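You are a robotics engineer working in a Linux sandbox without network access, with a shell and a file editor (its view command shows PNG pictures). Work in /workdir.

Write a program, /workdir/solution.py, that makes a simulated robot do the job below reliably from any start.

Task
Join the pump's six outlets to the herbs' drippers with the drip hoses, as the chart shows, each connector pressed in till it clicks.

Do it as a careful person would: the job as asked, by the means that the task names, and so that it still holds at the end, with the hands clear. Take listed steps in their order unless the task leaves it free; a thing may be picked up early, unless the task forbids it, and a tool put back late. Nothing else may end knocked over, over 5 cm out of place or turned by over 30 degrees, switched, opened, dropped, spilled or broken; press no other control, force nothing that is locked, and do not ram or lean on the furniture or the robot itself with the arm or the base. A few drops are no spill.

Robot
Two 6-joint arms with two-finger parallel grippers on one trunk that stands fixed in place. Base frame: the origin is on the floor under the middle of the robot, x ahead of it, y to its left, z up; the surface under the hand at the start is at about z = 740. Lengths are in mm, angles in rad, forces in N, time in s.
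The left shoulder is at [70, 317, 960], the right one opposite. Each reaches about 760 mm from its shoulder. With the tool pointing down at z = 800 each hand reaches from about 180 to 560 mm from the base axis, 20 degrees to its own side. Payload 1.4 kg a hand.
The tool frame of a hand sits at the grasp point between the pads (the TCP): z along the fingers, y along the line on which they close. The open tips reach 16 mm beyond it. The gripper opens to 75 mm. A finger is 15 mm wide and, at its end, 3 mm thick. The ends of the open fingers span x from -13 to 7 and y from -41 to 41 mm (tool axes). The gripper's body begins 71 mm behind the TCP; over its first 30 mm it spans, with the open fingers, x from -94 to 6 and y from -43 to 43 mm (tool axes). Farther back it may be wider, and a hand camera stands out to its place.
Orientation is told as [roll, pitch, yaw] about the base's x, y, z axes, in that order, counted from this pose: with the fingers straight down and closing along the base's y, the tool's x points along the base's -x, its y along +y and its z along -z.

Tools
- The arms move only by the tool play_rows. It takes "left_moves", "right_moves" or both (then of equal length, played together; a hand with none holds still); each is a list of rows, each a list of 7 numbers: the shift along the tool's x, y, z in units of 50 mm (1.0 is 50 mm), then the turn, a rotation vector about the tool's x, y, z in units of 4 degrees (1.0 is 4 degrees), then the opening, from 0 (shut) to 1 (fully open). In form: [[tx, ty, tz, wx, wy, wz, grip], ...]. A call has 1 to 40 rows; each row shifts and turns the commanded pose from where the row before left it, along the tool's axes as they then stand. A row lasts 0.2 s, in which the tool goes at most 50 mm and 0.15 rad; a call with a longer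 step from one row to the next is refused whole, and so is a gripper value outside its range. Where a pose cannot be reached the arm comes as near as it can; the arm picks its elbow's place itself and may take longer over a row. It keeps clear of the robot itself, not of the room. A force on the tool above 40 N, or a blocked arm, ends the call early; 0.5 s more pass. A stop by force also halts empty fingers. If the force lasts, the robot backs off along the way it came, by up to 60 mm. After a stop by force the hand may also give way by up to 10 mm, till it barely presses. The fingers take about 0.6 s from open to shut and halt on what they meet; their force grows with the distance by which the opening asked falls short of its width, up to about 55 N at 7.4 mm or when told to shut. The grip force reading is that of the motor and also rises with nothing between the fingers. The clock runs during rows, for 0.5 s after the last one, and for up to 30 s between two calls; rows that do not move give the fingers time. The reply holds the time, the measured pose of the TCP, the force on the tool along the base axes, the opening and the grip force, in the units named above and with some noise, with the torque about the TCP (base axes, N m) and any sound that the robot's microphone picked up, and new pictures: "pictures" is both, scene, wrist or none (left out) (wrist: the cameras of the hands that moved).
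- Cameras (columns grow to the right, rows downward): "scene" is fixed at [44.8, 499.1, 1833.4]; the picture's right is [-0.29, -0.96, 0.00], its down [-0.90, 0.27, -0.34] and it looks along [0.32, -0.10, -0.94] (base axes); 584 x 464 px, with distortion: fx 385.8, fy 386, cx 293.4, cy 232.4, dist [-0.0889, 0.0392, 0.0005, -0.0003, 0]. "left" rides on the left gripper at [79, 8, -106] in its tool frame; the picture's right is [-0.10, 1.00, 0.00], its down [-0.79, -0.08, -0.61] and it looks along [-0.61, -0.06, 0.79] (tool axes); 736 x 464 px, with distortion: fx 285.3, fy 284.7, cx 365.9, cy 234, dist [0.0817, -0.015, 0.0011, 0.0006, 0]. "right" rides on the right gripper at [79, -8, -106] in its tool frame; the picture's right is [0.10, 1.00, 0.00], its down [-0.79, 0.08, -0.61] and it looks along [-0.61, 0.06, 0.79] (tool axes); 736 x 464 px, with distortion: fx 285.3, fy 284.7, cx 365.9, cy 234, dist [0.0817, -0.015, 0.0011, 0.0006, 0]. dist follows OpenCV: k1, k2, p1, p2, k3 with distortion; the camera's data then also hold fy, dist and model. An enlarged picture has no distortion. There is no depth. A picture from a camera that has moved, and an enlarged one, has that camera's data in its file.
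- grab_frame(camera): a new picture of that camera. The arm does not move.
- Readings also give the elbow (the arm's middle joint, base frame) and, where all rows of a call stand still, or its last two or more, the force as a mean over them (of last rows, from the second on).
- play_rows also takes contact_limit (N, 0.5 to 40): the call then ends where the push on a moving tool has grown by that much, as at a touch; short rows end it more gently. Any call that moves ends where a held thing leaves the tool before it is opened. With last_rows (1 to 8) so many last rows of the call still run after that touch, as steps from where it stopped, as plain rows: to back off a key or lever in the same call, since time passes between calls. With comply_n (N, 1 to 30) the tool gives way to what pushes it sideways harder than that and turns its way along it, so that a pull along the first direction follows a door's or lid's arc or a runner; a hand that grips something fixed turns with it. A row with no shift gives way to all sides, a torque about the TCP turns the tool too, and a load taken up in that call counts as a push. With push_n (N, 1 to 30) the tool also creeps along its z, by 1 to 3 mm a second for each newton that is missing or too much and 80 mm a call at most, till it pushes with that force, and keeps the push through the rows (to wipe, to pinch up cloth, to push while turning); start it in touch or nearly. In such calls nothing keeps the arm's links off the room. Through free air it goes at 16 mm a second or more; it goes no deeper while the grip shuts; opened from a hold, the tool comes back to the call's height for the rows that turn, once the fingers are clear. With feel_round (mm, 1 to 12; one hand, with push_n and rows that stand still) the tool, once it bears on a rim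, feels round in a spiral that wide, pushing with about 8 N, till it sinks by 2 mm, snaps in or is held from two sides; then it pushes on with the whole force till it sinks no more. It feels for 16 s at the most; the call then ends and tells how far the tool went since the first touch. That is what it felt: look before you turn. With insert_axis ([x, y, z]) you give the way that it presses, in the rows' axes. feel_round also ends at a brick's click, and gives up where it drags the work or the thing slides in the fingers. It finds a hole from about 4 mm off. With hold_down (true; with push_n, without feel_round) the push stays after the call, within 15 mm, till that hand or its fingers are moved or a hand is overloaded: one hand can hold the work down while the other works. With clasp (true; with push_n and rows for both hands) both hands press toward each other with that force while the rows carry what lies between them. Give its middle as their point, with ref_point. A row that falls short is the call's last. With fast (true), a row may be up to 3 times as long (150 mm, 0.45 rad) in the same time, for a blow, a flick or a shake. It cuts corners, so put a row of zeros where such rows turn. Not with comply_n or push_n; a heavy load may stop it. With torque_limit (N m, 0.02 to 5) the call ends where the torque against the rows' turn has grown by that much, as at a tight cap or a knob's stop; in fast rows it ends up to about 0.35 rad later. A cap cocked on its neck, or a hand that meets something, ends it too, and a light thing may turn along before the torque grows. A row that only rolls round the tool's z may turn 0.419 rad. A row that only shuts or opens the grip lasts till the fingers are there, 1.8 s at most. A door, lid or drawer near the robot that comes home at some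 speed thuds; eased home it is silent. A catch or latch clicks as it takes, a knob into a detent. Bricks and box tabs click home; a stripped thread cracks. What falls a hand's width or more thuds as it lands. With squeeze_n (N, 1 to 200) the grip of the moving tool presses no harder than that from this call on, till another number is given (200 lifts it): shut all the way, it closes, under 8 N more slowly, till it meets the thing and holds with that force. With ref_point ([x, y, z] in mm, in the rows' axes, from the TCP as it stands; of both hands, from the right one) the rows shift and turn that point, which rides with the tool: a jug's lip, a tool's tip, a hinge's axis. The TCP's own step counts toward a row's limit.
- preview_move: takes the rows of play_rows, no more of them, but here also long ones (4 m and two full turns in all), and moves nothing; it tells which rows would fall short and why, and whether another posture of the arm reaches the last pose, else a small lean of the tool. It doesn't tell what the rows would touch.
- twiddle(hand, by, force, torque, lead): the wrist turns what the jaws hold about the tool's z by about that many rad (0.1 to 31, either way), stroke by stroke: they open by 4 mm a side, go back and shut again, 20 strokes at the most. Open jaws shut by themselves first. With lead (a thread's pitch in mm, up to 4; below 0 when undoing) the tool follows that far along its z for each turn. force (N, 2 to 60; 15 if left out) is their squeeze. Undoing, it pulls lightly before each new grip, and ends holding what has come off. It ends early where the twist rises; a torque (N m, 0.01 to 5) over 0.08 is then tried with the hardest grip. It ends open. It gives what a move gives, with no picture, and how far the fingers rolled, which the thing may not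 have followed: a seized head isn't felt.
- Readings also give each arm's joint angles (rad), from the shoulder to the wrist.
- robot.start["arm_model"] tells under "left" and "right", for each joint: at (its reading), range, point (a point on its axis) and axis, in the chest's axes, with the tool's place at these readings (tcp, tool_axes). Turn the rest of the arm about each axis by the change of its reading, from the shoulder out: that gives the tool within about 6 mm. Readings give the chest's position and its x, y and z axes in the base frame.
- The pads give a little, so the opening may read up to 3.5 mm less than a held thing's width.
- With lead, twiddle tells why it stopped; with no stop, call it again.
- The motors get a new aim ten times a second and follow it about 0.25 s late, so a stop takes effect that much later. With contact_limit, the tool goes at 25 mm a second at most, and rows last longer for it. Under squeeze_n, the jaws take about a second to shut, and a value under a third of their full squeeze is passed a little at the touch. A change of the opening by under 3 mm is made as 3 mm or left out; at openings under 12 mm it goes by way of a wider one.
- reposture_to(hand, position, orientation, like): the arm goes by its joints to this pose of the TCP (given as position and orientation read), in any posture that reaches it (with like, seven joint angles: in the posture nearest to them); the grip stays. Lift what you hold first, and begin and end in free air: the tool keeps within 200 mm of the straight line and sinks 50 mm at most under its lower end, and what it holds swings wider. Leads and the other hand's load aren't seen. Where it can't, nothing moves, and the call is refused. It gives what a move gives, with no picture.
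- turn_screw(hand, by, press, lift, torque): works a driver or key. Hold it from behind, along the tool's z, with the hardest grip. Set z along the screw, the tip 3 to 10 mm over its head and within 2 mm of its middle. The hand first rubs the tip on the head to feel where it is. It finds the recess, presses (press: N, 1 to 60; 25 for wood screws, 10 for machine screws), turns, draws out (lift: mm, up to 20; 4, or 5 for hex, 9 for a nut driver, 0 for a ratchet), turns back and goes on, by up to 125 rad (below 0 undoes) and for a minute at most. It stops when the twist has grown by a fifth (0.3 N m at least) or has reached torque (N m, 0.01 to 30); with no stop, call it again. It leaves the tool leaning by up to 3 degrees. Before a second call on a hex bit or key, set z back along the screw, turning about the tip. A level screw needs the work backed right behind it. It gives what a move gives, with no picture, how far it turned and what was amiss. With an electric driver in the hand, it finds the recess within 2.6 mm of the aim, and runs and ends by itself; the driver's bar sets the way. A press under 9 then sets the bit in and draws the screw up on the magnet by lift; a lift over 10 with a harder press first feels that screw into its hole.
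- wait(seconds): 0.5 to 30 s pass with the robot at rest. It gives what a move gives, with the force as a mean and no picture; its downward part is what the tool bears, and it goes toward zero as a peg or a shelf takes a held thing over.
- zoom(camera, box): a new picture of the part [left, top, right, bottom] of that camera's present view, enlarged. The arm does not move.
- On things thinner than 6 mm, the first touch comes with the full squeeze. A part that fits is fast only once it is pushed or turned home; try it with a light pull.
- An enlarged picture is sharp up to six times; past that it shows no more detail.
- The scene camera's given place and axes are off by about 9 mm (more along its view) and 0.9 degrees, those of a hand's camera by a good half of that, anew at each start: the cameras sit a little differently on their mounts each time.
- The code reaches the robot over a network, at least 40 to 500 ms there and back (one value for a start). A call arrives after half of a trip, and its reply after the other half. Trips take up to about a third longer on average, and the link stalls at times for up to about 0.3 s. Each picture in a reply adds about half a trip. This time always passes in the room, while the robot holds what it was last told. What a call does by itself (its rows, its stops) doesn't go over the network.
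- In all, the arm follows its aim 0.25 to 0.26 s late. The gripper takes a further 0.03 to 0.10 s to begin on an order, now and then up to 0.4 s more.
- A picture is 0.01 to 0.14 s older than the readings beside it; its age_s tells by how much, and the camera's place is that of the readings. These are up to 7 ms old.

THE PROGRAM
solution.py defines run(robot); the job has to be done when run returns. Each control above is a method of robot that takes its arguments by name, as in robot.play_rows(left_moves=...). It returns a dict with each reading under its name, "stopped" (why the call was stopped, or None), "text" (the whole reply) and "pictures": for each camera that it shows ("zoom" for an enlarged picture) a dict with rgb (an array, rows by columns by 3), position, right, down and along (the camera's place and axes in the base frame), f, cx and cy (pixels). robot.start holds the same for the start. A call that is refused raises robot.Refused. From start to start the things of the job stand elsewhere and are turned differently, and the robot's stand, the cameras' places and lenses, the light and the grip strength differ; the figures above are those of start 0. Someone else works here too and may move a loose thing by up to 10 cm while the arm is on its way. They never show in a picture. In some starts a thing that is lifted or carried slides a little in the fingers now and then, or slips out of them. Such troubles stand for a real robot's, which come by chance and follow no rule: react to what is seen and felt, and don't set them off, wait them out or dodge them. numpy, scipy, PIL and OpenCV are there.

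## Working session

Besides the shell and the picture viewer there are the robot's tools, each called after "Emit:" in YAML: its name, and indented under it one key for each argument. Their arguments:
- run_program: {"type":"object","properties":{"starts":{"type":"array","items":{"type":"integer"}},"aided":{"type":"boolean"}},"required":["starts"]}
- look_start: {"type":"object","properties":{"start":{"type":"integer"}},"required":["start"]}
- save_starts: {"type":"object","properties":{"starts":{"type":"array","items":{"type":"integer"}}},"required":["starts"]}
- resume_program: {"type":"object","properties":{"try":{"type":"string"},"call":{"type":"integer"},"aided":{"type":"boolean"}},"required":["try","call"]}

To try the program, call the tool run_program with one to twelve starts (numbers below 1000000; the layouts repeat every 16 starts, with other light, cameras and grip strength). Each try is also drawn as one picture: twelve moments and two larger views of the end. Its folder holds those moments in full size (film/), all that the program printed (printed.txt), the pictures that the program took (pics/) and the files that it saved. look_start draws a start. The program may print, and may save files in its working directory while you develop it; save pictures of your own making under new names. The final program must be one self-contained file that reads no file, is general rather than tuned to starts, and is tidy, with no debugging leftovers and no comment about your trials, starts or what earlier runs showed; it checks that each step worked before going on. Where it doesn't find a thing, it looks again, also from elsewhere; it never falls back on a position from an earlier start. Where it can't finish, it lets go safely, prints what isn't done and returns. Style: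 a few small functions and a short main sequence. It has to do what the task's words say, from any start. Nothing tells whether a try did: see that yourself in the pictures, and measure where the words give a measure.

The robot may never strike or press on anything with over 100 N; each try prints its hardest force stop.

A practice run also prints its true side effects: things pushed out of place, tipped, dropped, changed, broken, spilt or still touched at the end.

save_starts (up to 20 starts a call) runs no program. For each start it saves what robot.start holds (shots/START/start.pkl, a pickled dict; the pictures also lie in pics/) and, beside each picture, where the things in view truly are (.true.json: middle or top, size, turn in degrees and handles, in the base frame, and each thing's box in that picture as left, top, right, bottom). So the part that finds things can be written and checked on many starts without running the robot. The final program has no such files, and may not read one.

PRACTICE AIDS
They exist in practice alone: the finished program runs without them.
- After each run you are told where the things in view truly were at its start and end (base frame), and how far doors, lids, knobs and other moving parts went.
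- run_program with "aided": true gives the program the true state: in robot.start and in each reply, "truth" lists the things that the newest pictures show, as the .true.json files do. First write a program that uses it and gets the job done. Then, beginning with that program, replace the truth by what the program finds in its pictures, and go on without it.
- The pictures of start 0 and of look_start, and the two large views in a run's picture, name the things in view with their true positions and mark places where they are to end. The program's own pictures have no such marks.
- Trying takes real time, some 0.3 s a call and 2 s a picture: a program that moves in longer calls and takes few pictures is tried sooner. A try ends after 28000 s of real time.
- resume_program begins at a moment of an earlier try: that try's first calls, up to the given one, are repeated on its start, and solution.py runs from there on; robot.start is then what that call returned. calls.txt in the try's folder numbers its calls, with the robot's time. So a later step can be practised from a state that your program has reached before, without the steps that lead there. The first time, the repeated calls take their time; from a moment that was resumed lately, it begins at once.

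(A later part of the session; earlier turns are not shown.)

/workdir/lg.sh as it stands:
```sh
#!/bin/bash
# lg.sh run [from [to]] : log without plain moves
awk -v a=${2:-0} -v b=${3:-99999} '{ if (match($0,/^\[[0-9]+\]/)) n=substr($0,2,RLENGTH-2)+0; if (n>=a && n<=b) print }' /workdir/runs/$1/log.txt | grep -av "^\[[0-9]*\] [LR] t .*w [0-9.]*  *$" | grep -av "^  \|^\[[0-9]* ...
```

```bash
cd /workdir/dev; cat sk.py
```

```text
TABLE = 740.0
CORNER = np.array([7.0, 0, 16])
SLANT = 18
GIVE = 1e-6 * np.array([3.6, 3.6, 4.2, 50, 50, 50])


def calibrate(hand, poses):
    """Find the camera's true place on the hand from the fingertips, and its colour cast from the table."""
    hand.g, rgb = 60, 0
    for k, pose in enumerate(poses):
        hand.line(*pose)
        view = hand.zoom(hand.pm + hand.Rm @ CORNER, 29)
        rgb = np.maximum(rgb, view.rgb)
        a, b = find_fingertips(view, hand.pm, hand.Rm, rgb)
        scale = (hand.width + 3.3) / (b[1] - a[1])
        if k and abs(a[0] - b[0]) < 1.2 and abs(scale - 1) < 0.12 and max(abs(a[3] - 3.6), abs(b[3] - 3.6)) < 1:
            hand.offset = CORNER - scale * ((a + b)[:3] / 2 - hand.lens.pos) - hand.lens.pos
            red, green = view.rgb[..., 0], view.rgb[..., 1]
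            hand.tint = np.clip((np.median((red - green)[red > 90]) + 25) / 55, 0.75, 1.2)
            return
    raise Trouble('the fingertips are not to be seen')


def lying(face, axis):
    return [(face[2] - TABLE - 7) / 10, axis[2] / 0.04]


def near(face, axis, mm, rad):
    return lambda f, a: np.r_[(f - face) / mm, (a - axis) / rad]


def find_lying(view):
    """Connectors that lie on the table, as (front face, axis)."""
    found = []
    count, label = cv2.connectedComponents(np.uint8(view.orange > 0.72))
    for k in np.nonzero(np.bincount(label.ravel())[1:] > 40)[0] + 1:
        rays = view.rays(np.argwhere(label == k)[:, ::-1])
        if rays[:, 2].max() > -0.3:
            continue
        P = view.pos + rays * (TABLE + 7 - view.pos[2]) / rays[:, 2:]
        mid = P.mean(0)
        spread, axes = np.linalg.eigh(np.cov(P.T))
        if 6 ** 2 < spread[2] < 22 ** 2 and 2.5 ** 2 < spread[1] < 11 ** 2:
            face, axis, score = max((fit_connector(view, mid + 11 * a, a, lying) for a in (axes[:, 2], -axes[:, 2])), key=lambda f: f[2])
            if score > 0.7:
                found.append((face, axis))
    return found


def litter(view, P, radius, own=None):
    """The share of the table round P that is hidden or covered, other than by the given connector."""
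    red = view.rgb[..., 0]
    covered = np.float32((red < 0.36 * np.percentile(red[::8, ::8], 75)) | (view.orange > 0.8))
    if own:
        covered *= 1 - cv2.dilate(silhouette(view, *own), np.ones((int(4 * view.scale(P)) | 1,) * 2))
    span = np.linspace(-radius, radius, 41)
    return view.sample(plane(P - 4 * UP, *np.eye(3)[:2], span, span), covered, 1)[np.hypot(*np.meshgrid(span, span)) < radius].mean()


def change(before, view, face, axis):
    """How much the orange patch of this connector differs between two pictures from one place."""
    mask = silhouette(view, face, axis)
    around = cv2.dilate(mask, np.ones((int(16 * view.scale(face)) | 1,) * 2))
    return np.sum(around * (np.abs(before.orange - view.orange) > 0.35)) / mask.sum()


def track(hand, face, axis, reach, rad=0.1):
    """Look closely at the connector that is expected here and return its pose."""
    view = hand.zoom(face - 11 * axis, 20 + reach)
    for guess in align(view, face, axis, reach):
        f, a, score = fit_connector(view, guess, axis, near(face, axis, reach / 2, rad))
        LOG('fit', f, a, 'moved', f - face, round(score, 2)); DRAW(view, f, a, getattr(view, 'dbg', None))
        if score > 0.4:
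            return f, a
    raise Trouble('a connector is not where it was')


def heading(v):
    return np.degrees(np.arctan2(v[1], v[0]))


def toward(yaw):
    return rv(np.radians(yaw) * UP)[:, 0]


def pin_pose(face, axis, tilt, gap=7):
    """Pose in which the fingers stand on the table beside the pin, gap mm before the body."""
    R, t = ori(heading(-axis), tilt), np.radians(tilt)
    ahead = 12.5 * np.cos(t) + (13 + 12.5 * np.sin(t)) * np.tan(np.radians(39) + t) + gap
    return face + ahead * toward(heading(axis)) - 6.3 * UP - R @ CORNER, R


def waist_pose(face, axis, tilt, sense):
    """Pose in which the fingers stand beside the middle of a lying connector."""
    R = ori(heading(sense * axis), tilt)
    return face - 12 * axis - 5 * UP - R @ [1.5, 0, 14], R


def rear_pose(face, axis, side):
    """Pose in which the fingers hold the body from behind."""
    y = unit(side - axis * (axis @ side))
    z = rv(-np.radians(SLANT) * y) @ axis
    R = np.c_[np.cross(y, z), y, z]
    return face - 5.5 * axis - R @ [1.5, 0, 16], R


def reach_down(hand, face, axis, grasp):
    """Bring the open fingers down round a lying connector, looking again on the way."""
    for height, reach in ((70, 30), (18, 10)):
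        p, R = grasp(face, axis)
        hand.line(p + height * UP, R)
        face, axis = track(hand, face, axis, reach, 0.2)
    return face, axis


def touch_down(hand, p, R):
    """Lower the fingertips onto the table; gives the hand's height there."""
    hand.line(p, R, step=8)
    for _ in range(4):
        if hand.force[2] < 4.5:
            hand.line(hand.p - 2 * UP)
    return hand.pm[2]


def pick_pin(hand, face, axis, tilt):
    """Pick up a lying connector by its pin."""
    def skim(gap, height=2):
        p, R = pin_pose(face, axis, tilt, gap)
        return np.r_[p[:2], floor + height], R
    hand.g = 26
    face, axis = reach_down(hand, face, axis, lambda f, a: pin_pose(f, a, tilt))
    hand.g = 20
    floor = touch_down(hand, *pin_pose(face, axis, tilt))
    hand.line(*skim(7), step=2)
    face, axis = track(hand, face, axis, 5)
    for gap in (7, 11):
        hand.settle(*skim(gap), step=2, within=2)
        hand.grip(9)
        if hand.width < 10.5:
            break
        hand.grip(16)
    hand.route(skim(gap - 8), skim(gap - 8, -1), step=1.5)
    hand.grip(0)
    if not 2.6 < hand.width < 5.5:
        raise Trouble('the pin was missed')
    hand.held = hand.to_tool(face, axis); LOG('pin held', hand.held)
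    hand.line(hand.p + 40 * UP, step=15)


def pick_waist(hand, face, axis, tilt, sense):
    hand.g = 28
    face, axis = reach_down(hand, face, axis, lambda f, a: waist_pose(f, a, tilt, sense))
    hand.settle(*waist_pose(face, axis, tilt, sense), step=8, within=2)
    hand.grip(0)
    hand.held = hand.to_tool(face, axis)
    hand.line(hand.p + 40 * UP, step=15)


def take_body(hand, face, axis):
    held = hand.to_tool(face, axis); LOG('held', held)
    hand.grip(0)
    if not 10 < hand.width < 15:
        raise Trouble('the body was missed')
    hand.held = held


def hand_over(right, left):
    """The left hand takes, from behind, the connector that the right one holds out by its pin."""
    face, axis = right.to_base(*right.held)
    left.g = 36
    for back, reach in ((70, 50), (30, 12), (0, 5), (0, 5)):
        p, R = rear_pose(face, axis, right.Rm[:, 1])
        left.settle(p - back * R @ [-0.3, 0, 1], R, step=35 if back > 40 else 10, within=1.5 + back)
        face, axis = track(left, face, axis, reach)
    take_body(left, face, axis)
    right.grip(22)
    away = right.p + 25 * axis - 15 * right.R[:, 2]
    right.route((away, right.R), (away - 50 * right.R[:, 2], right.R), step=20)


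def upright(hand, up, yaw):
    """Orientation in which the held connector points straight down."""
    axis = hand.held[1]
    R = ori(yaw, -np.degrees(np.arctan2(axis[0], axis[2])))
    return rv(np.cross(R @ axis, -up)) @ R


def pin_tip(hand):
    return hand.held[0] + 11 * hand.held[1]


def pin_offset(hand, mouth):
    return hand.pm + hand.Rm @ pin_tip(hand) - mouth


def sight(hand, mouth, slides=(0,)):
    """See how the connector sits in the fingers; gives the picture and what the connector hides in it."""
    face, axis = hand.to_base(*hand.held)
    view = hand.zoom((face - 10 * axis + mouth) / 2, 13 + 0.4 * np.linalg.norm(face - 10 * axis - mouth))
    face, axis, score = max((fit_connector(view, face + d * axis, axis, near(face + d * axis, axis, 2, 0.02), True) for d in slides), key=lambda fit: fit[2])
    LOG('held', hand.to_tool(face, axis), score); DRAW(view, face, axis)
    if score > 0.25:
        hand.held = hand.to_tool(face, axis)
    return view, cv2.dilate(silhouette(view, *hand.to_base(*hand.held)), np.ones((7, 7)))


def hover(hand, mouth, R, yaw):
    """Bring the pin over the socket; gives the mouth's place and how the socket looks."""
    looks = None
    for height in (22, 7):
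        turn = upright(hand, R[:, 2], yaw)
        hand.line(mouth + height * R[:, 2] - turn @ pin_tip(hand), turn, step=height)
        view, hidden = sight(hand, mouth, (0, -4, 4, 8, 12))
        found, score = find_socket(view, mouth, R, 6, hidden)
        LOG('socket', mouth, found - mouth, score); RING(view, found, R[:, 2])
        if score > 0.68:
            mouth, looks = found, top_patch(view, found, R, 50, 0.2, hidden)
    if looks is None:
        raise Trouble('the socket is not to be seen')
    return mouth, looks


def centre(hand, mouth, up):
    hand.line(mouth + 1.5 * up - hand.R @ pin_tip(hand), step=2)
    for _ in range(6):
        off = pin_offset(hand, mouth)
        miss = off - up * (up @ off)
        if np.linalg.norm(miss) < 0.5:
            break
        hand.line(hand.p - 0.35 * miss + up * np.clip(1.2 - up @ off, -0.3, 0.6))
    LOG('poke from', pin_offset(hand, mouth), hand.force)


def press(hand, mouth, up):
    """Push the pin straight down, firmly once it is in the hole, till it clicks; then take the load off."""
    def height(q):
        p, R = hand.fk(q)
        return up @ (p + R @ pin_tip(hand))
    q, rest, stroke, load = hand.ik(hand.p, hand.R), hand.force @ up + 1, 0, 0
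    give = GIVE * [(height(q + dq) - height(q)) / 1e-4 for dq in 1e-4 * np.eye(6)]
    def push(stroke, load):
        p, R = hand.fk(q - load * give)
        hand.line(p + up * (height(q) - height(q - load * give) - stroke), R, step=3)
        return max(0, hand.force @ up - rest)
    while 'snap' not in hand.heard and stroke < 42 and load < (31 if up @ pin_offset(hand, mouth) + load / 5 < -3.5 else 10):
        stroke += 2.5
        load = push(stroke, load + np.clip(load - 3, -load, 2))
    LOG('poke to', pin_offset(hand, mouth), hand.force, hand.heard)
    push(stroke - 0.55 * load, 0)
    LOG('poke rest', pin_offset(hand, mouth), hand.force)


def plug(hand, mouth, R, yaw):
    """Press the held connector into the socket till it clicks, and let go of it."""
    up, hand.heard = R[:, 2], ''
    mouth, looks = hover(hand, mouth, R, yaw)
    centre(hand, mouth, up)
    for _ in range(10):
        press(hand, mouth, up)
        if 'snap' in hand.heard:
            hand.grip(22)
            hand.line(hand.p + 50 * up, step=15); hand.zoom(mouth + 15 * up, 60)
            return
        if up @ pin_offset(hand, mouth) < -5:
            held = hand.held; hand.zoom(mouth + 15 * up, 25)
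            hand.grip(20); hand.zoom(mouth + 15 * up, 25)
            take_body(hand, *hand.to_base(*held))
            continue
        view, hidden = sight(hand, mouth)
        miss = pin_offset(hand, mouth)
        place, score = summit(correlate(*top_patch(view, mouth + miss, R, 85, 0.2, hidden), *looks))
        LOG('poke missed', miss, 0.2 * place, score); RING(view, mouth + miss + 0.2 * R @ place, up)
        if score > 0.5:
            mouth = mouth + 0.8 * (miss + 0.2 * R @ place)
        hand.line(hand.p + 5 * up, step=2)
        centre(hand, mouth, up)
    raise Trouble('the connector did not click')
```

```bash
cd /workdir/dev; cat job.py dbg.py
```

```text
class Planter:
    """The tray with the pump and the pots, and the chart behind it."""

    def __init__(s, left):
        left.g = 75
        for x, y in ((230, 330), (290, 260), (290, 400), (200, 280), (330, 330)):
            if s.locate(left, np.array([x, y, 1010]), -15) and s.locate(left, s.spot(30, (y - 330) / 3, 190), -10) and s.read(left):
                s.mouths, s.plugged, s.bench = {}, set(), s.spot(30, -400, 0)
                s.bench[0] = np.clip(s.bench[0], 330, 370)
                return
        raise Trouble('the pump is not to be seen')

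    def locate(s, left, p, tilt):
        left.line(p, ori(0, tilt))
        view = left.look()
        s.p, s.R, agreed = fit_planter(view, *find_pump(view)[1:])
        LOG('pump', s.p, np.degrees(rlog(s.R)), agreed)
        s.origin, s.flat = np.r_[s.p[:2], TABLE], rv(np.radians(heading(s.R[:, 0])) * UP)
        s.colours = dripper_colours(view, s.p, s.R)
        return len(agreed) >= 8

    def read(s, left):
        left.line(s.spot(40, 0, 240), ori(0, -32))
        s.pairs = read_chart(left.look(), s.p, s.R, s.colours)
        return s.pairs

    def spot(s, back, left, height):
        return s.origin + s.flat @ [back, left, height]

    def beside(s, P):
        return abs((P - s.origin) @ s.flat[:, 1]) > 205

    def near_bench(s):
        return [s.bench + [x, y, 0] for y in range(-50, 60, 20) for x in (30, 0, -30)]

    def room(s, p, R):
        """How far a hand in this pose stays from the pots and the chart."""
        parts = np.array([CAMERA, (-94, 43, -71), (-94, -43, -71), (6, 43, -71), (6, -43, -71), (-44, 45, -166), (-44, -45, -166)])
        back, left, height = ((p + parts @ R.T - s.origin) @ s.flat).T
        top = np.interp(back, [-110, -20, 60, 230, 340, 450], [0, 90, 110, 110, 255, 0])
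        return np.maximum(np.abs(left) - 205, height - top).min()

    def survey(s, left, socket, wish):
        """Note where the socket's mouth seems to be for a hand that is about to plug it."""
        mouth = s.p + s.R @ SOCKETS[socket]
        yaw = max(wish + np.arange(-50, 51, 5), key=lambda yaw: min(left.camera_room(mouth + 100 * UP, ori(yaw, -SLANT)), 20) - abs(yaw - wish) / 100)
        R = ori(yaw, -SLANT)
        over = [(np.r_[left.p[:2], TABLE + 240], left.R), (np.r_[mouth[:2], TABLE + 240], R)]
        left.route(*over[:2 * (socket < 7)], (mouth + 38 * UP, R))
        s.p, s.R, agreed = fit_planter(left.look(), s.p, s.R)
        LOG('survey', socket, yaw, s.p + s.R @ SOCKETS[socket] - mouth, np.degrees(rlog(s.R)), agreed)
        s.mouths[socket] = s.p + s.R @ SOCKETS[socket], s.R, yaw


def scan(hand, spot, yaw):
    """Enlarged picture of the table round the spot."""
    hand.g, R = 0, ori(yaw, -15)
    hand.line(max((spot + height * (UP - 0.36 * toward(yaw)) for height in (280, 240, 200)), key=lambda p: min(hand.margin(p, R), 0.03)), R)
    return hand.zoom(spot, 170)


def ease(hand, planter, p, R):
    """Above 0 where the hand can come down into this pose; 0.3 where it does so with room to spare."""
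    return min(hand.margin(p, R), hand.margin(p + 70 * UP, R), hand.camera_room(p, R) / 100 - 0.05, planter.room(p, R) / 100 - 0.05, 0.3)


def raised(hand, p, R):
    """Pose above this one in which a hose hangs clear of the table."""
    p = np.r_[p[:2], TABLE + 330]
    return max(((p, rv(pitch * unit(np.cross(p - hand.base, UP))) @ R) for pitch in np.arange(0, 1.1, 0.1)), key=lambda pose: min(hand.margin(*pose), 0.1))


def aloft(hand, azimuth):
    """Pose in which a hose hangs clear of the planter."""
    return hand.base + 350 * toward(azimuth) + 380 * UP, ori(azimuth, -85)


def lay_down(hand, planter, spots):
    """Lay the hose that hangs from the hand on the first of these spots that is within reach."""
    axis = hand.held[1]
    yaws = (-75,) if axis[0] < 0 else (60,) if hand.name == 'left' else (30,)
    p, R = max(((spot + 14 * UP, ori(yaw, tilt)) for spot, yaw, tilt in product(spots, yaws, (-45, -30, -10, 10, 30))),
               key=lambda o: min(ease(hand, planter, *o), 0.15) - abs(o[1][2] @ axis) / 50)
    p = p - UP * min(R[2] @ part for part in (CORNER, hand.held[0] + 11 * axis, hand.held[0] - 32 * axis))
    high = raised(hand, p + 80 * toward(heading(R @ axis)), R)
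    if hand.p[1] > planter.spot(60, -230, 0)[1]:
        hand.route(*(aloft(hand, a) for a in np.linspace(heading(hand.p - hand.base), heading(p - hand.base), 5)))
    else:
        hand.route(raised(hand, hand.p, hand.R))
    hand.route(high, (p + 100 * UP, R), (p, R), step=25)
    hand.grip(40)
    hand.route((p + 100 * UP, R), raised(hand, p, R))


def withdraw(hand):
    hand.grip(max(hand.g, 26))
    hand.line(hand.p + 40 * UP - 50 * hand.R[:, 2], step=20)


def park(hand):
    hand.route((np.r_[hand.p[:2], max(hand.p[2], TABLE + 230)], hand.R), (hand.base + [250, -40, 80], ori(0, -35)))


def lift_any(hand, planter, view, connectors):
    """Pick up the connector that is easiest to take by its middle."""
    def merit(option):
        face, axis, tilt, sense = option
        return (ease(hand, planter, *waist_pose(*option)) - litter(view, face - 12 * axis, 18, (face, axis)) - abs(tilt + 10) / 1000
                - np.linalg.norm(face - hand.base) / 2000 + (0.05 if hand.name == 'left' else -0.05) * sense)
    pick_waist(hand, *max(((*c, tilt, sense) for c in connectors for tilt in (-45, -30, -10, 10, 25) for sense in (1, -1)), key=merit))


def fetch(right, left, planter):
    """Get one end of a loose hose into the right hand, or move a hose so that this can be done next."""
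    park(left)
    for hand, spot, yaw in ((right, planter.bench + [20, 0, 0], 10), (right, planter.bench + [160, 0, 0], 10), (left, planter.spot(110, 430, 0), 50)):
        if hand is left:
            park(right)
        view = scan(hand, spot, yaw)
        connectors = [c for c in find_lying(view) if planter.beside(c[0])]
        for c in connectors: LOG('lying', c, litter(view, c[0] + 16 * c[1], 13, c)); DRAW(view, *c)
        if connectors:
            break
    else:
        raise Trouble('no loose hose is to be seen')
    if hand is left:
        lift_any(left, planter, view, connectors)
        return lay_down(left, planter, planter.near_bench())
    in_the_way = [c for c in connectors if c[0][0] < planter.bench[0] + 70]
    if len(in_the_way) > 2:
        spots = sorted((planter.bench + [x, y, 0] for x in (150, 190) for y in range(-120, 81, 20)), key=lambda P: litter(view, P, 45))
        lift_any(right, planter, view, in_the_way)
        return lay_down(right, planter, spots)
    def merit(option):
        face, axis, tilt = option
        return ease(right, planter, *pin_pose(*option)) - 10 * litter(view, face + 16 * axis, 13, (face, axis)) - (tilt + 32) / 100
    best = max(((*c, tilt) for c in in_the_way or connectors for tilt in (-32, -24)), key=merit)
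    LOG('best', best, merit(best))
    if merit(best) > 0.08:
        return pick_pin(right, *best)
    lift_any(right, planter, view, in_the_way or connectors)
    lay_down(right, planter, planter.near_bench())


def meeting(right, left, end):
    """Pose in which the right hand holds out a connector whose hose leads to the given place."""
    face, axis = right.held
    def pose(yaw, slope, distance):
        R = ori(yaw, slope - np.degrees(np.arctan2(axis[0], axis[2])))
        return np.r_[end[:2], TABLE + 190] - distance * toward(yaw) - R @ face, R
    def merit(option):
        p, R = pose(*option)
        q, S = rear_pose(p + R @ face, R @ axis, R[:, 1])
        return min(right.margin(p, R), right.camera_room(p, R) / 100, left.margin(q, S), left.margin(q - 70 * S @ [-0.3, 0, 1], S) + 0.05, 0.18) - abs(option[2] - 170) / 1000 - abs(option[1] - 40) / 500
    best = max(product(range(50, 111, 5), (30, 40, 50), range(110, 211, 20)), key=merit)
    LOG('meeting', best, merit(best))
    return pose(*best)


def pass_first_end(right, left, planter):
    p, R = meeting(right, left, planter.bench + [70, 150, 0])
    right.route((right.p + 100 * UP, right.R), raised(right, right.p, right.R), (p + [0, -130, 120], ori(50, -50)), (p + [0, -80, 50], ori(55, -65)), (p, R))
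    hand_over(right, left)


def take_second_end(right, left, planter):
    """The left hand lets the other end down on the table, and the right hand picks it up."""
    yaw = heading(-left.R[:, 0])
    spot, way = np.r_[left.p[:2], TABLE], toward(yaw)
    right.g = 75
    right.route((right.p - 40 * way + 30 * UP, ori(yaw, -50)), (spot - 130 * way + 130 * UP, ori(yaw, -15)))
    view = right.zoom(spot, 90)
    left.line(spot + 20 * way + 120 * UP, ori(yaw, 35), step=15)
    for drag in (100, 130, 155, 180):
        left.line(spot + drag * way + (70 + 0.3 * drag) * UP, step=15)
        before, view = view, right.zoom(spot, 90)
        for c in find_lying(view): LOG('seen', c, change(before, view, *c), litter(view, c[0] + 16 * c[1], 13, c)); DRAW(view, *c)
        moved = [c for c in find_lying(view) if change(before, view, *c) > 0.3]
        if len(moved) == 1:
            face, axis = moved[0]
            if litter(view, face + 16 * axis, 13, moved[0]) < 0.02 and ease(right, planter, *pin_pose(face, axis, -32)) > 0:
                return pick_pin(right, face, axis, -32)
    raise Trouble('the second end does not lie free')


def plug_first_end(right, left, planter, socket):
    mouth, _, yaw = planter.mouths[socket]
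    spot = np.r_[right.p[:2], TABLE]
    left.line(spot + [10, 100, 240], ori(-60, -SLANT)); SCN(left.robot)
    together({left: (spot + [10, 170, 240], left.R), right: (spot + 190 * UP, right.R)}); SCN(left.robot)
    together({left: (np.r_[mouth[:2], TABLE + 220], ori(yaw, -SLANT)), right: meeting(right, left, mouth)}); SCN(left.robot)
    planter.plugged.add(socket)
    plug(left, *planter.mouths[socket])
    left.line(np.r_[left.p[:2], TABLE + 270])


def plug_second_end(right, left, planter, socket):
    mouth, _, yaw = planter.mouths[socket]
    right.line(right.p + [0, -100, 60])
    left.route((left.p + 50 * UP, ori(heading(-left.R[:, 0]), -10)), (np.r_[mouth[:2], TABLE + 240], ori(yaw, -SLANT)))
    right.look()
    plug(left, *planter.mouths[socket])
    left.line(np.r_[left.p[:2], TABLE + 270])


def put_back(right, left, planter, dripper):
    """Return a hose that is only partly joined to the table."""
    if left.held or dripper in planter.plugged or not right.held:
        withdraw(right)
        park(right)
    if not left.held:
        withdraw(left)
        park(left)
    for hand in (left, right):
        if hand.held:
            lay_down(hand, planter, planter.near_bench())


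def join(right, left, planter, outlet, dripper):
    for _ in range(8):
        fetch(right, left, planter)
        if right.held:
            break
    else:
        raise Trouble('no hose can be picked up')
    pass_first_end(right, left, planter); SCN(left.robot)
    take_second_end(right, left, planter)
    plug_first_end(right, left, planter, dripper); SCN(left.robot)
    hand_over(right, left); SCN(left.robot)
    plug_second_end(right, left, planter, outlet); right.look(); park(left); SCN(left.robot)
    LOG('JOINED', outlet, dripper)


def run(robot):
    left, right = Arm(robot, 'left'), Arm(robot, 'right')
    calibrate(right, [(np.array([300 - 12 * k, -80 - 25 * k, 930]), ori(10 + 15 * k, 0)) for k in range(5)])
    calibrate(left, [(np.array([300 - 12 * k, 560 + 15 * k, 930]), ori(35 + 15 * k, 0)) for k in range(5)])
    planter = Planter(left)
    for outlet, dripper in planter.pairs:
        planter.survey(left, outlet, np.clip(heading(planter.flat @ (SOCKETS[dripper] - SOCKETS[outlet])), -50, 50))
    for outlet, dripper in planter.pairs:
        planter.survey(left, dripper, -20)
    STATE(left, right, planter)
    todo, troubles, tidy = planter.pairs[:NH], 0, True
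    while todo and troubles < 4:
        try:
            if not tidy:
                put_back(right, left, planter, todo[0][1])
            join(right, left, planter, *todo[0])
            todo, tidy = todo[1:], True
        except Trouble as trouble:
            LOG('TROUBLE', trouble, WHERE()); SCN(robot)
            if todo[0][1] in planter.plugged: raise
            troubles, tidy = troubles + 1, False
NH = 2


# ---- development hooks
import time as _time
np.set_printoptions(precision=2, suppress=True, linewidth=200)
SCENE = []
_N = [0, None, None]
_LOG = open('log.txt', 'w')
def LOG(*a): print(f'[{_N[0]}]', *a, file=_LOG, flush=True)
def DRAW(v, face, axis, o=None):
    if _N[1] is not v: _N[1], _N[2] = v, np.uint8(v.rgb).copy()
    im = _N[2]; u = unit(np.cross(axis, face - v.pos)); w = np.cross(axis, u); A = np.linspace(0, 2 * np.pi, 30)
    for part in SHAPE:
        for a, r in part[[0, -1]]: cv2.polylines(im, [np.int32(v.project(face + a * axis + r * (np.outer(np.cos(A), u) + np.outer(np.sin(A), w))) * 16)], True, (0, 255, 0), 1, cv2.LINE_AA, 4)
        for sg in (1, -1): cv2.polylines(im, [np.int32(v.project([face + a * axis + sg * r * u for a, r in part]) * 16)], False, (0, 255, 0), 1, cv2.LINE_AA, 4)
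    if o is not None:
        for p, d in zip(v.project(v.pos + o[0]), o[1]): cv2.circle(im, tuple(map(int, p.round())), 1, (0, 128, 255) if d else (255, 255, 255), -1)
    cv2.imwrite(f'd{_N[0]:04d}.jpg', im[:, :, ::-1])
def RING(v, P, up, r=3.3, col=(0, 255, 255)):
    if _N[1] is not v: _N[1], _N[2] = v, np.uint8(v.rgb).copy()
    u = unit(np.cross(up, P - v.pos)); w = np.cross(up, u); A = np.linspace(0, 2 * np.pi, 30)
    cv2.polylines(_N[2], [np.int32(v.project(P + r * (np.outer(np.cos(A), u) + np.outer(np.sin(A), w))) * 16)], True, col, 1, cv2.LINE_AA, 4)
    cv2.imwrite(f'd{_N[0]:04d}.jpg', _N[2][:, :, ::-1])
def szoom(robot, P, half=60):
    if not SCENE: SCENE.append(robot.start['pictures'].get('scene') or robot.grab_frame(camera='scene')['pictures']['scene'])
    c = View(SCENE[0]); u, v = c.project(P); h = half * c.f[0] / np.linalg.norm(P - c.pos)
    try: return robot.zoom(camera='scene', box=[int(max(0, u - h * 1.25)), int(max(0, v - h)), int(min(584, u + h * 1.25)), int(min(464, v + h))])
    except robot.Refused as e: print('szoom', e)
def SCN(robot): szoom(robot, np.array([370, 180, 850]), 260)
def WHERE():
    import traceback, sys
    return '>'.join(f.name for f in traceback.extract_tb(sys.exc_info()[2])[1:])
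def STATE(left, right, planter):
    import pickle
    pickle.dump(dict(left=(left.offset, left.tint), right=(right.offset, right.tint), planter=planter.__dict__), open('state.pkl', 'wb'))
class Spy:
    def __init__(s, robot): s._r = robot; s.start = robot.start; s.Refused = robot.Refused; s.arms = {}
    def __getattr__(s, name):
        def call(**kw):
            r = getattr(s._r, name)(**kw); _N[0] += 1
            if name == 'play_rows':
                for n in ('left', 'right'):
                    if n + '_moves' in kw and n in s.arms:
                        a = s.arms[n]; a.read(r)
                        extra = [l for l in r['text'].split('\n') if not l.startswith(('left_', 'right_', 'chest', 'time', 'left joints', 'right joints', 'head pan')) and l != r['stopped']]
                        LOG(n[0].upper(), 't', r['time'], len(kw[n + '_moves']), 'cmd', a.p.round(1), 'err', (a.pm - a.p).round(1), np.degrees(rlog(a.Rm @ a.R.T)).round(1), 'F', a.force, 'w', a.width, (r['stopped'] or '')[:150], extra or '')
            elif r.get('truth'):
                tt = [(t['centre'], t.get('tilt', 0)) for t in r['truth'] if t['centre'][2] > 755 and 'connector' in t['name']]
                if tt: LOG('   truth', tt)
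            return r
        return call
_init = Arm.__init__
def _init2(s, robot, name): _init(s, robot, name); robot.arms[name] = s
Arm.__init__ = _init2
_run = run
def run(robot):
    try: _run(Spy(robot))
    except Exception:
        import traceback; LOG(traceback.format_exc()); print(traceback.format_exc().split("\n")[-2][-100:])
```

```bash
cd /workdir/dev; cat con.py tray.py; cat ed.py off.py mont.py
```

```text
# Rings (place along the axis, radius) of the connector's convex parts; 0 is the body's front face.
SHAPE = [np.array(part) for part in ([(-24, 6.3), (-23.3, 7), (-0.7, 7), (0, 6.3)],
                                     [(0, 2.5), (8.8, 2.5), (11, 1.7)],
                                     [(-32, 2.8), (-24, 4.0)])]
ANGLES = np.linspace(0, np.pi, 25)


def orangeness(rgb, tint):
    """About 1 on a connector, 0.3 on the table and 0.6 in its shadows."""
    r, g, b = cv2.split(blur(rgb, 0.8))
    strength = (r - g) / (tint * np.interp(r, [0, 40, 80, 150, 200, 235, 255], [11, 18, 35, 52, 53, 44, 34]))
    hue = (r - g) / (np.abs(r - b) + 6)
    return np.float32((np.clip(strength / 3.2, 0, 0.55) + np.clip(1.5 * hue - 0.45, 0, 0.55)) * np.clip(9.2 - 10 * hue, 0, 1))


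def silhouette(view, face, axis):
    u = unit(np.cross(axis, face - view.pos))
    turn = np.linspace(0, 2 * np.pi, 41)
    ring = np.outer(np.cos(turn), u) + np.outer(np.sin(turn), np.cross(axis, u))
    mask = np.zeros(view.rgb.shape[:2], np.uint8)
    for part in SHAPE:
        uv = view.project(np.vstack([face + s * axis + r * ring for s, r in part]))
        cv2.fillConvexPoly(mask, cv2.convexHull(np.int32(uv * 16)), 1, shift=4)
    return mask


def edges(view, mask, reach):
    """Rays through the orange edges within reach pixels of the mask's outline, which of them border on something dark,
    and how many places were searched."""
    contours = cv2.findContours(mask, cv2.RETR_EXTERNAL, cv2.CHAIN_APPROX_NONE)[0]
    if not contours:
        return np.zeros((0, 3)), np.zeros(0, bool), 1
    uv = max(contours, key=len)[:, 0].astype(float)
    normal = gaussian_filter1d(uv, 1.5, 0, order=1, mode='wrap')[:, ::-1] * [-1, 1]
    normal /= np.linalg.norm(normal, axis=1, keepdims=True) + 1e-9
    w = int(np.clip(len(uv) / 40, 4, 9))
    uv, normal = uv[::len(uv) // 160 + 1], normal[::len(uv) // 160 + 1]
    t = np.arange(-int(2 * reach) - w, int(2 * reach) + w + 1) / 2
    x, y = np.float32(uv[:, None] + t[:, None] * normal[:, None]).transpose(2, 0, 1)
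    level, colour = (cv2.remap(image, x, y, cv2.INTER_LINEAR, borderMode=cv2.BORDER_REPLICATE) for image in (view.orange, view.rgb))
    inner, outer = level[:, :-2 * w], level[:, 2 * w:]
    drop = (np.clip(inner, 0.45, 1.1) - np.clip(outer, 0.45, 1.1)) * (1 - 0.3 * (t[w:-w] / reach) ** 2)
    k, best = np.arange(len(uv)), drop.argmax(1)
    colour = colour[k[:, None], best[:, None] + np.arange(2 * w + 1)]
    inside, outside = colour[:, :2].mean(1), colour[:, -2:].mean(1)
    share = np.einsum('ijk,ik->ij', colour - outside[:, None], inside - outside) / (((inside - outside) ** 2).sum(1, keepdims=True) + 1)
    uv = uv + normal * (t[best] - 0.25 + np.clip(share, 0, 1).sum(1) / 2)[:, None]
    seen = drop[k, best] > 0.13
    return view.rays(uv)[seen], (outside[:, 0] < 0.45 * inside[:, 0])[seen], len(uv)


def clearance(eye, rays, face, axis):
    """By how much each ray passes outside the connector."""
    cos = rays @ axis
    along = axis - cos[:, None] * rays
    sin = np.linalg.norm(along, axis=1) + 1e-9
    along /= sin[:, None]
    u, v = along @ (eye - face), np.abs(np.cross(rays, along) @ (eye - face))
    reach = np.outer(u, np.cos(ANGLES)) + np.outer(v, np.sin(ANGLES))
    length, girth = np.outer(sin, np.cos(ANGLES)), np.hypot(np.outer(cos, np.cos(ANGLES)), np.sin(ANGLES))
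    return np.min([(reach - np.max([s * length + r * girth for s, r in part], 0)).max(1) for part in SHAPE], 0)


def align(view, face, axis, reach):
    """Places within reach mm across the line of sight where the connector matches an orange patch, the best first."""
    mid = face - 11 * axis
    scale = view.scale(mid)
    k = min(1.0, 1.5 / scale)
    level, mask = (cv2.resize(np.float32(a), None, fx=k, fy=k, interpolation=cv2.INTER_AREA) for a in (np.clip(view.orange - 0.55, 0, 0.35), silhouette(view, face, axis)))
    n = int(reach * scale * k) + 1
    score = cv2.matchTemplate(np.pad(level, n), mask - 0.8 * blur(mask, 4 * scale * k), cv2.TM_CCORR)
    score *= 1 - 0.35 * (np.hypot(*np.mgrid[-n:n + 1, -n:n + 1]) / n)
    peaks = sorted(np.argwhere(score == cv2.dilate(score, np.ones((9, 9)))), key=lambda ij: -score[tuple(ij)])[:4]
    uv = view.project(mid) + (np.array(peaks)[:, ::-1] - n) / k
    return face - mid + view.pos + np.linalg.norm(mid - view.pos) * view.rays(uv)


def fit_connector(view, face, axis, prior, gripped=False):
    """Refine a connector's pose on its outline; also gives the share of the outline that is borne out."""
    scale = view.scale(face)
    noise = max(0.15, 0.5 / scale)
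    for reach in (3, 2, 1, 0.5):
        rays, dark, count = edges(view, silhouette(view, face, axis), max(2.0, reach * scale))
        if gripped:
            along = np.cross(rays, np.cross(axis, rays))
            free = np.abs(along @ (view.pos - face) / (along @ axis) + 12.5) > 13.5
            rays, dark, count = rays[free], dark[free], count / 2
        if len(rays) < 10:
            return face, axis, 0.0
        u = unit(np.cross(axis, face - view.pos))
        moves = np.block([[np.eye(3), np.zeros((3, 3))], [0.5 * u, 0.05 * u], [0.5 * np.cross(axis, u), 0.05 * np.cross(axis, u)]])
        def misfit(x): return np.r_[clearance(view.pos, rays, x[:3], unit(x[3:])), prior(x[:3], unit(x[3:]))]
        x, sigma = np.r_[face, axis], max(noise, reach / 3)
        for _ in range(5):
            r = misfit(x)
            d = r[:len(rays)]
            weight = np.ones(len(r))
            weight[:len(rays)] = np.where(dark & (d < -sigma), 0.2, 0.6) / np.hypot(sigma, d)
            J = np.array([misfit(x + 0.02 * move) - r for move in moves]).T / 0.02
            x = x - np.linalg.lstsq(J * weight[:, None], r * weight, rcond=None)[0] @ moves
        face, axis = x[:3], unit(x[3:])
    view.dbg = (rays, dark)
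    return face, axis, np.sum(np.exp(-(d / (2.5 * noise)) ** 2)) / count


def find_fingertips(view, p, R, rgb):
    """Where the two fingertips seem to be, in the tool frame."""
    xs, tips = np.arange(-12, 24, 0.1), []
    for side in (-1, 1):
        ys = side * np.arange(14, 46, 0.1)
        grey = view.sample(plane(p + 16 * R[:, 2], R[:, 0], R[:, 1], xs, ys), blur(rgb[..., 0], 0.8), np.nan)
        low, high = np.nanpercentile(grey, [2, 75])
        dark = cv2.morphologyEx(np.uint8(grey < low + 0.35 * (high - low)), cv2.MORPH_OPEN, np.ones((5, 5)))
        _, label, stats, _ = cv2.connectedComponentsWithStats(dark)
        i, j = np.nonzero(label == 1 + stats[1:, 4].argmax())
        tips.append([xs[i.max()], ys[j[i == i.max() - 15]].mean(), 16, (i == i.max() - 15).sum()/10])
    return np.array(tips)


# Mouths of the six outlets and the six drippers, each from left to right, in the planter's frame (back, left, up).
SOCKETS = np.array([(0, 100 - 40 * k, 0) for k in range(6)] + [(73.5, 165 - 66 * k, 21.5) for k in range(6)])


def find_pump(view):
    """Rough pose of the planter from the row of six dark outlets, and how clear the row is."""
    xs, ys = np.arange(140, 520), np.arange(40, 620)
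    grey = blur(np.log(view.sample(plane((0, 0, TABLE + 56), *np.eye(3)[:2], xs, ys)).max(2) + 10), 1.5)
    r = np.hypot(*np.mgrid[-15:16, -15:16])
    spot = cv2.erode(grey, np.uint8(np.abs(r - 14) < 0.6)) - cv2.dilate(grey, np.uint8(r < 5))
    spot = cv2.dilate(np.clip(spot, 0, 0.4) + 0.05 * spot, np.ones((3, 3)))
    best = 0, None, None
    for yaw in np.radians(np.arange(-30, 31, 1.5)):
        for size in np.arange(0.88, 1.13, 0.03):
            steps = np.int32(np.round(size * SOCKETS[:6] @ rv(yaw * UP).T))
            score = sum(np.roll(spot, -step[:2], (0, 1)) for step in steps) / 6
            i, j = np.unravel_index(score.argmax(), score.shape)
            if score[i, j] > best[0]:
                best = score[i, j], view.pos + ([xs[i], ys[j], TABLE + 56] - view.pos) / size, rv(yaw * UP)
    return best


def top_patch(view, P, R, n, step, hidden=None):
    """The plane through P as seen from above, n steps to each side, and which of it shows."""
    span = np.arange(-n, n + 1) * step
    grid = plane(P, R[:, 0], R[:, 1], span, span)
    hidden = np.zeros(view.rgb.shape[:2]) if hidden is None else hidden
    return np.log(view.sample(grid) + 12), 1 - view.sample(grid, np.float32(hidden), 1)


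def correlate(patch, seen, model, disc):
    """Correlation of the model with the patch at each place, over what shows of both."""
    def total(a, b): return cv2.matchTemplate(np.float32(seen * a), np.float32(disc * b), cv2.TM_CCORR).astype(float)
    count, joint, own, other = total(1, 1) + 1e-3, 0, 0, 0
    for a, b in zip(cv2.split(patch - patch.mean()), cv2.split(model - model.mean())):
        sa, sb = total(a, 1), total(1, b)
        joint, own, other = joint + total(a, b) - sa * sb / count, own + total(a * a, 1) - sa * sa / count, other + total(1, b * b) - sb * sb / count
    return joint / np.sqrt(np.maximum((own + 1e-3 * count) * other, 1e-3)) * np.minimum(1, 1.6 * count / disc.sum())


def summit(score):
    """Place of the map's peak, counted from its middle, and its height."""
    i, j = np.add(np.unravel_index(score[1:-1, 1:-1].argmax(), np.subtract(score.shape, 2)), 1)
    def peak(a): return np.clip((a[0] - a[2]) / min(2 * (a[0] + a[2] - 2 * a[1]), -1e-9), -1, 1) - len(score) // 2
    return np.array([i + peak(score[i - 1:i + 2, j]), j + peak(score[i, j - 1:j + 2]), 0]), score[i, j]


def socket_scores(view, P, R, reach, hidden=None):
    """Map of how well a socket's mouth matches at the places round P, and the map's step."""
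    pixel = 1 / view.scale(P)
    step = max(0.12, pixel / 3, reach / 100)
    n = int(6.5 / step)
    patch, seen = top_patch(view, P, R, n + int(reach / step) + 1, step, hidden)
    r = np.hypot(*np.mgrid[-n:n + 1, -n:n + 1]) * step
    models = [blur(np.where(r < 2.9, 0, np.where(r < 3.65, 1, surround)), 0.9 * pixel / step) for surround in (0.15, 0.85)]
    return np.max([correlate(patch.mean(2), seen, model, r < 6.5) for model in models], 0), step


def find_socket(view, P, R, reach, hidden=None):
    """Middle of the socket's mouth near P, and how well it matches."""
    score, step = socket_scores(view, P, R, reach, hidden)
    place, score = summit(score)
    return P + step * R @ place, score


def best_shift(view, places, R):
    """The shift of the whole planter at which most of its mouths show."""
    shifts = np.mgrid[-15:16, -15:16, -15:16].reshape(3, -1).T
    votes = 0
    for P in places:
        score, step = socket_scores(view, P, R, 30)
        score = np.pad(cv2.dilate(np.clip(score - 0.4, 0, 1) ** 2, np.ones((int(2 / step) | 1,) * 2)), 1)
        sight = R.T @ (P - view.pos)
        seeming = (sight + shifts) * sight[2] / (sight[2] + shifts[:, 2:]) - sight
        i, j, _ = np.clip(np.int32(seeming / step + len(score) / 2), 0, len(score) - 1).T
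        votes = votes + score[i, j]
    return R @ shifts[votes.argmax()]


def fit_planter(view, p, R):
    """Refine the planter's pose on the mouths in view; also gives the sockets that agree."""
    def places(x): return p + x[:3] + SOCKETS @ (rv(x[3:] / 200) @ R).T
    x = np.r_[best_shift(view, places(np.zeros(6)), R), 0, 0, 0]
    for reach in (4, 2):
        marks = [find_socket(view, P, rv(x[3:] / 200) @ R, reach) for P in places(x)]
        seen = np.nonzero([score > 0.55 for _, score in marks])[0]
        rays = np.array([unit(P - view.pos) for P, _ in marks])
        def miss(x): return np.cross(places(x) - view.pos, rays)[seen]
        for scale in (1, 0.3):
            x = least_squares(lambda x: np.r_[miss(x).ravel(), x[:3] / 100, x[3:] / 30], x, loss='cauchy', f_scale=scale).x
    view.dbg = marks, seen, np.linalg.norm(miss(x), axis=1)
    return p + x[:3], rv(x[3:] / 200) @ R, seen[np.linalg.norm(miss(x), axis=1) < 1]


def legend_dots(view, p, R):
    """Colours of the dots beside the numbers 1 to 6 in the chart's legend, and how clearly they show."""
    slope = R @ [np.sin(0.61), 0, np.cos(0.61)]
    chart = view.sample(plane(p + R @ [168, 0, -56], slope, R[:, 1], np.arange(110, -30, -1), np.arange(220, -200, -1)))
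    ring = np.float32(np.abs(np.hypot(*np.mgrid[-15:16, -15:16]) - 14) < 1)
    paper = cv2.filter2D(chart.min(2), -1, ring / ring.sum())
    chart = blur(chart, 3)
    dot = np.sqrt(np.abs(blur(np.ptp(chart, axis=2), 3) * paper)) / 255
    best = 0, None
    for turn, size in product(np.radians(np.arange(-9, 10, 1.5)), np.arange(0.88, 1.13, 0.03)):
        steps = np.int32(np.round(size * np.array([(i, j, 0) for i in (-15.5, 15.5) for j in (-128, 0, 128)]) @ rv(turn * UP)))[:, :2]
        score = np.sort([np.roll(dot, -step, (0, 1)) for step in steps], 0)[1:4].mean(0)[40:-40, 160:-160]
        if score.max() > best[0]:
            best = score.max(), chart[tuple((steps + np.unravel_index(score.argmax(), score.shape) + [40, 160]).T)]
            view.dbg = chart, steps + np.unravel_index(score.argmax(), score.shape) + [40, 160]
    return best


def dripper_colours(view, p, R):
    rim = 6.3 * np.array([toward(a) for a in range(0, 360, 15)])
    return np.median(view.sample(p + (SOCKETS[6:, None] + rim) @ R.T), 1)


def read_chart(view, p, R, drippers):
    """Pairs (outlet, dripper) from the left pot to the right one; None where the chart is not clear."""
    def hue(rgb): return (rgb - rgb.mean(1, keepdims=True)) / (rgb.max(1, keepdims=True) + 10)
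    score, dots = legend_dots(view, p, R)
    unlike = np.linalg.norm(hue(drippers)[:, None] - hue(dots), axis=2)
    pots, outlets = linear_sum_assignment(unlike)
    LOG('chart', score, unlike[pots, outlets], outlets)
    return list(zip(outlets, pots + 6)) if score > 0.2 and unlike[pots, outlets].max() < 0.2 else None
import re
def sub(f,a,b,n=1):
    f=f'/workdir/dev/{f}.py'; s=open(f).read(); assert a in s,(f,a); open(f,'w').write(s.replace(a,b) if n==0 else s.replace(a,b,n))
def fn(f,name,new):
    f=f'/workdir/dev/{f}.py'; s=open(f).read()
    i=re.search(r'^(def|class) '+name+r'[(:]',s,re.M).start(); j=re.search(r'\n\n\n|\Z',s[i:]).start()+i
    open(f,'w').write(s[:i]+new.strip('\n')+s[j:]+('' if j<len(s) else '\n') if new else s[:i]+s[j+3:])
import glob,json,time,os,sys
sys.path.insert(0,'/workdir/dev'); os.chdir('/workdir/tmp')
def run(r): pass
for f in os.environ.get('PARTS','arm vis con tray sk dbg').split(): exec(open(f'/workdir/dev/{f}.py').read())
from util import load,save,start
for f in glob.glob('/workdir/tmp/d0*.jpg'): os.remove(f)
LOG=print
def pics(d,kind): return [f[:-4] for f in sorted(glob.glob(f'/workdir/runs/{d}/pics/*{kind}.png'),key=lambda f:int(f.split('/')[-1].split('_')[0]))]
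def mont(cols,w): os.system(f'python3 /workdir/dev/mont.py /workdir/tmp/m.jpg {cols} {w} /workdir/tmp/d0*.jpg')
import sys,cv2,numpy as np
out,cols,w=sys.argv[1],int(sys.argv[2]),int(sys.argv[3]); fs=sys.argv[4:]
ims=[]
for f in fs:
    im=cv2.imread(f); h=int(w*464/736); s=min(w/im.shape[1],h/im.shape[0])
    im=cv2.resize(im,None,fx=s,fy=s,interpolation=cv2.INTER_AREA if s<1 else cv2.INTER_CUBIC)[:h,:w]
    c=np.zeros((h,w,3),np.uint8); c[:im.shape[0],:im.shape[1]]=im
    cv2.putText(c,f.split('/')[-1][:-4],(4,14),0,.45,(0,255,255),1); ims.append(c)
while len(ims)%cols: ims.append(ims[0]*0)
cv2.imwrite(out,np.vstack([np.hstack(ims[k:k+cols]) for k in range(0,len(ims),cols)]))
```

```bash
cd /workdir; ls runs | tail -8; ls runs/027_start9 | head -20; ./lg.sh 027_start9 112 130; grep -a "leant" -r runs/*/log.txt | cut -c1-500 | head
```

```text
026_start10
026_start3
026_start6
026_start9
027_start10
027_start3
027_start6
027_start9
calls.txt
d0041.jpg
d0043.jpg
d0045.jpg
d0058.jpg
d0060.jpg
d0062.jpg
d0075.jpg
d0077.jpg
d0079.jpg
d0092.jpg
d0094.jpg
d0096.jpg
d0099.jpg
d0107.jpg
d0109.jpg
d0111.jpg
d0113.jpg
d0139.jpg
d0141.jpg
[113] fit [332.56 -22.1 920.88] [-0.38 -0.68 -0.63] moved [ 0.25 -0.14 -0.19] 0.84
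[113] held (([ 3.15, -0.89, 22.65]), ([ 0.31, -0. , 0.95]))
[127] L t 230.6 2 cmd [418.6 151.9 864. ] err [0.4 0.3 0.9] [0.2 0. 0.2] F [-3.1 -0.1 0. ] w 12.7 ['the left forearm leant on something, up to 11 N']
[128] TROUBLE the second end does not lie free join>take_second_end
runs/027_start9/log.txt:[127] L t 230.6 2 cmd [418.6 151.9 864. ] err [0.4 0.3 0.9] [0.2 0.  0.2] F [-3.1 -0.1  0. ] w 12.7  ['the left forearm leant on something, up to 11 N']
```

```bash
cd /workdir; grep -a "^\[1[12][0-9]\]" runs/027_start9/log.txt | cut -c1-220; ls runs/027_start9/pics | tr '\n' ' ' | cut -c1-1500; ls runs/027_start9/film; cat runs/027_start9/printed.txt | tail -5; ls runs/027_start9 | grep -v "^d0"
```

```text
[110] L t 207.6 3 cmd [341.1  -9.3 935.8] err [0.4 0.8 1.1] [ 0.   0.4 -0.1] F [ 1.7 -0.8  0.9] w 36.0  
[111] fit [332.31 -21.96 921.06] [-0.37 -0.68 -0.63] moved [-1.81 -0.2   1.33] 0.83
[112] L t 209.3 1 cmd [339.3  -9.7 937.2] err [-0.1  1.   1. ] [-0.3  0.2 -0.2] F [ 1.9 -0.9 -0.4] w 36.0  
[113] fit [332.56 -22.1  920.88] [-0.38 -0.68 -0.63] moved [ 0.25 -0.14 -0.19] 0.84
[113] held (array([ 3.15, -0.89, 22.65]), array([ 0.31, -0.  ,  0.95]))
[114] L t 211.5 2 cmd [339.3  -9.7 937.2] err [-0.1  0.5  0.7] [-0.2 -0.  -0.1] F [ 2.4 -0.4  0.6] w 12.8  
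[115] R t 213.1 2 cmd [322.4 -26.8 934.8] err [1.6 1.1 1.3] [-0.2  0.1  0.1] F [ 0.7  0.5 -1. ] w 21.6  
[116] R t 215.1 5 cmd [288.3 -96.7 947.3] err [2.  2.  0.6] [-0.1  0.  -0.1] F [1.1 2.7 0. ] w 21.6  
[118] R t 218.5 9 cmd [ 282.  -126.3  870. ] err [ 0.7  1.  -0.2] [ 0.4 -0.2  0.4] F [-2.5 -1.3 -0.2] w 74.7  
[120] L t 221.4 6 cmd [348.1   8.3 860. ] err [-0.5  1.8  0.8] [0.5 0.1 0.2] F [-1.1  0.5  1.7] w 12.7  
[121] L t 223.5 6 cmd [383.4  80.1 840. ] err [0.6 1.5 1.5] [0.2 0.2 0.3] F [-4.1 -0.3  0.6] w 12.7  
[123] L t 225.9 3 cmd [396.6 107.  849. ] err [-0.2 -0.3  2.3] [0.2 0.2 0.2] F [-4.3  0.4  0.1] w 12.7  
[125] L t 228.3 2 cmd [407.6 129.5 856.5] err [-0.   0.8  2.3] [0.2 0.2 0.2] F [-3.6 -1.6  0.9] w 12.7  
[127] L t 230.6 2 cmd [418.6 151.9 864. ] err [0.4 0.3 0.9] [0.2 0.  0.2] F [-3.1 -0.1  0. ] w 12.7  ['the left forearm leant on something, up to 11 N']
[128] TROUBLE the second end does not lie free join>take_second_end
000_left.json 000_left.png 000_right.json 000_right.png 000_scene.json 000_scene.png 002_zoom.json 002_zoom.png 004_zoom.json 004_zoom.png 007_zoom.json 007_zoom.png 009_zoom.json 009_zoom.png 012_left.json 012_left.png 014_left.json 014_left.png 017_left.json 017_left.png 019_left.json 019_left.png 023_left.json 023_left.png 026_left.json 026_left.png 029_left.json 029_left.png 032_left.json 032_left.png 035_left.json 035_left.png 038_left.json 038_left.png 040_left.json 040_left.png 042_left.json 042_left.png 045_left.json 045_left.png 047_left.json 047_left.png 050_left.json 050_left.png 054_zoom.json 054_zoom.png 056_zoom.json 056_zoom.png 059_zoom.json 059_zoom.png 076_zoom.json 076_zoom.png 079_zoom.json 079_zoom.png 081_zoom.json 081_zoom.png 098_zoom.json 098_zoom.png 100_zoom.json 100_zoom.png 102_zoom.json 102_zoom.png 118_zoom.json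 118_zoom.png 121_zoom.json 121_zoom.png 123_zoom.json 123_zoom.png 126_zoom.json 126_zoom.png 136_zoom.json 136_zoom.png 138_zoom.json 138_zoom.png 140_zoom.json 140_zoom.png 142_zoom.json 142_zoom.png 147_zoom.json 147_zoom.png 149_zoom.json 149_zoom.png 152_zoom.json 152_zoom.png 155_zoom.json 155_zoom.png 157_zoom.json 157_zoom.png 159_zoom.json 159_zoom.png 160_zoom.json 160_zoom.png 172_zoom.json 172_zoom.png 174_zoom.json 174_zoom.png 176_zoom.json 176_zoom.png 179_zoom.json 179_zoom.png 186_zoom.json 186_zoom.png 196_zoom.json 196_zoom.png 198_zoom.json 198_zoom.png 201_zoom.json 201_zoom.png 204_zoom.json 204_zoom.png 214_zoom.js
00_0s.png
01_23s.png
02_40s.png
03_63s.png
04_86s.png
05_107s.png
06_135s.png
07_159s.png
08_202s.png
09_255s.png
10_301s.png
11_378s.png
calls.txt
film
film.png
log.txt
pics
printed.txt
solution.py
state.pkl
```

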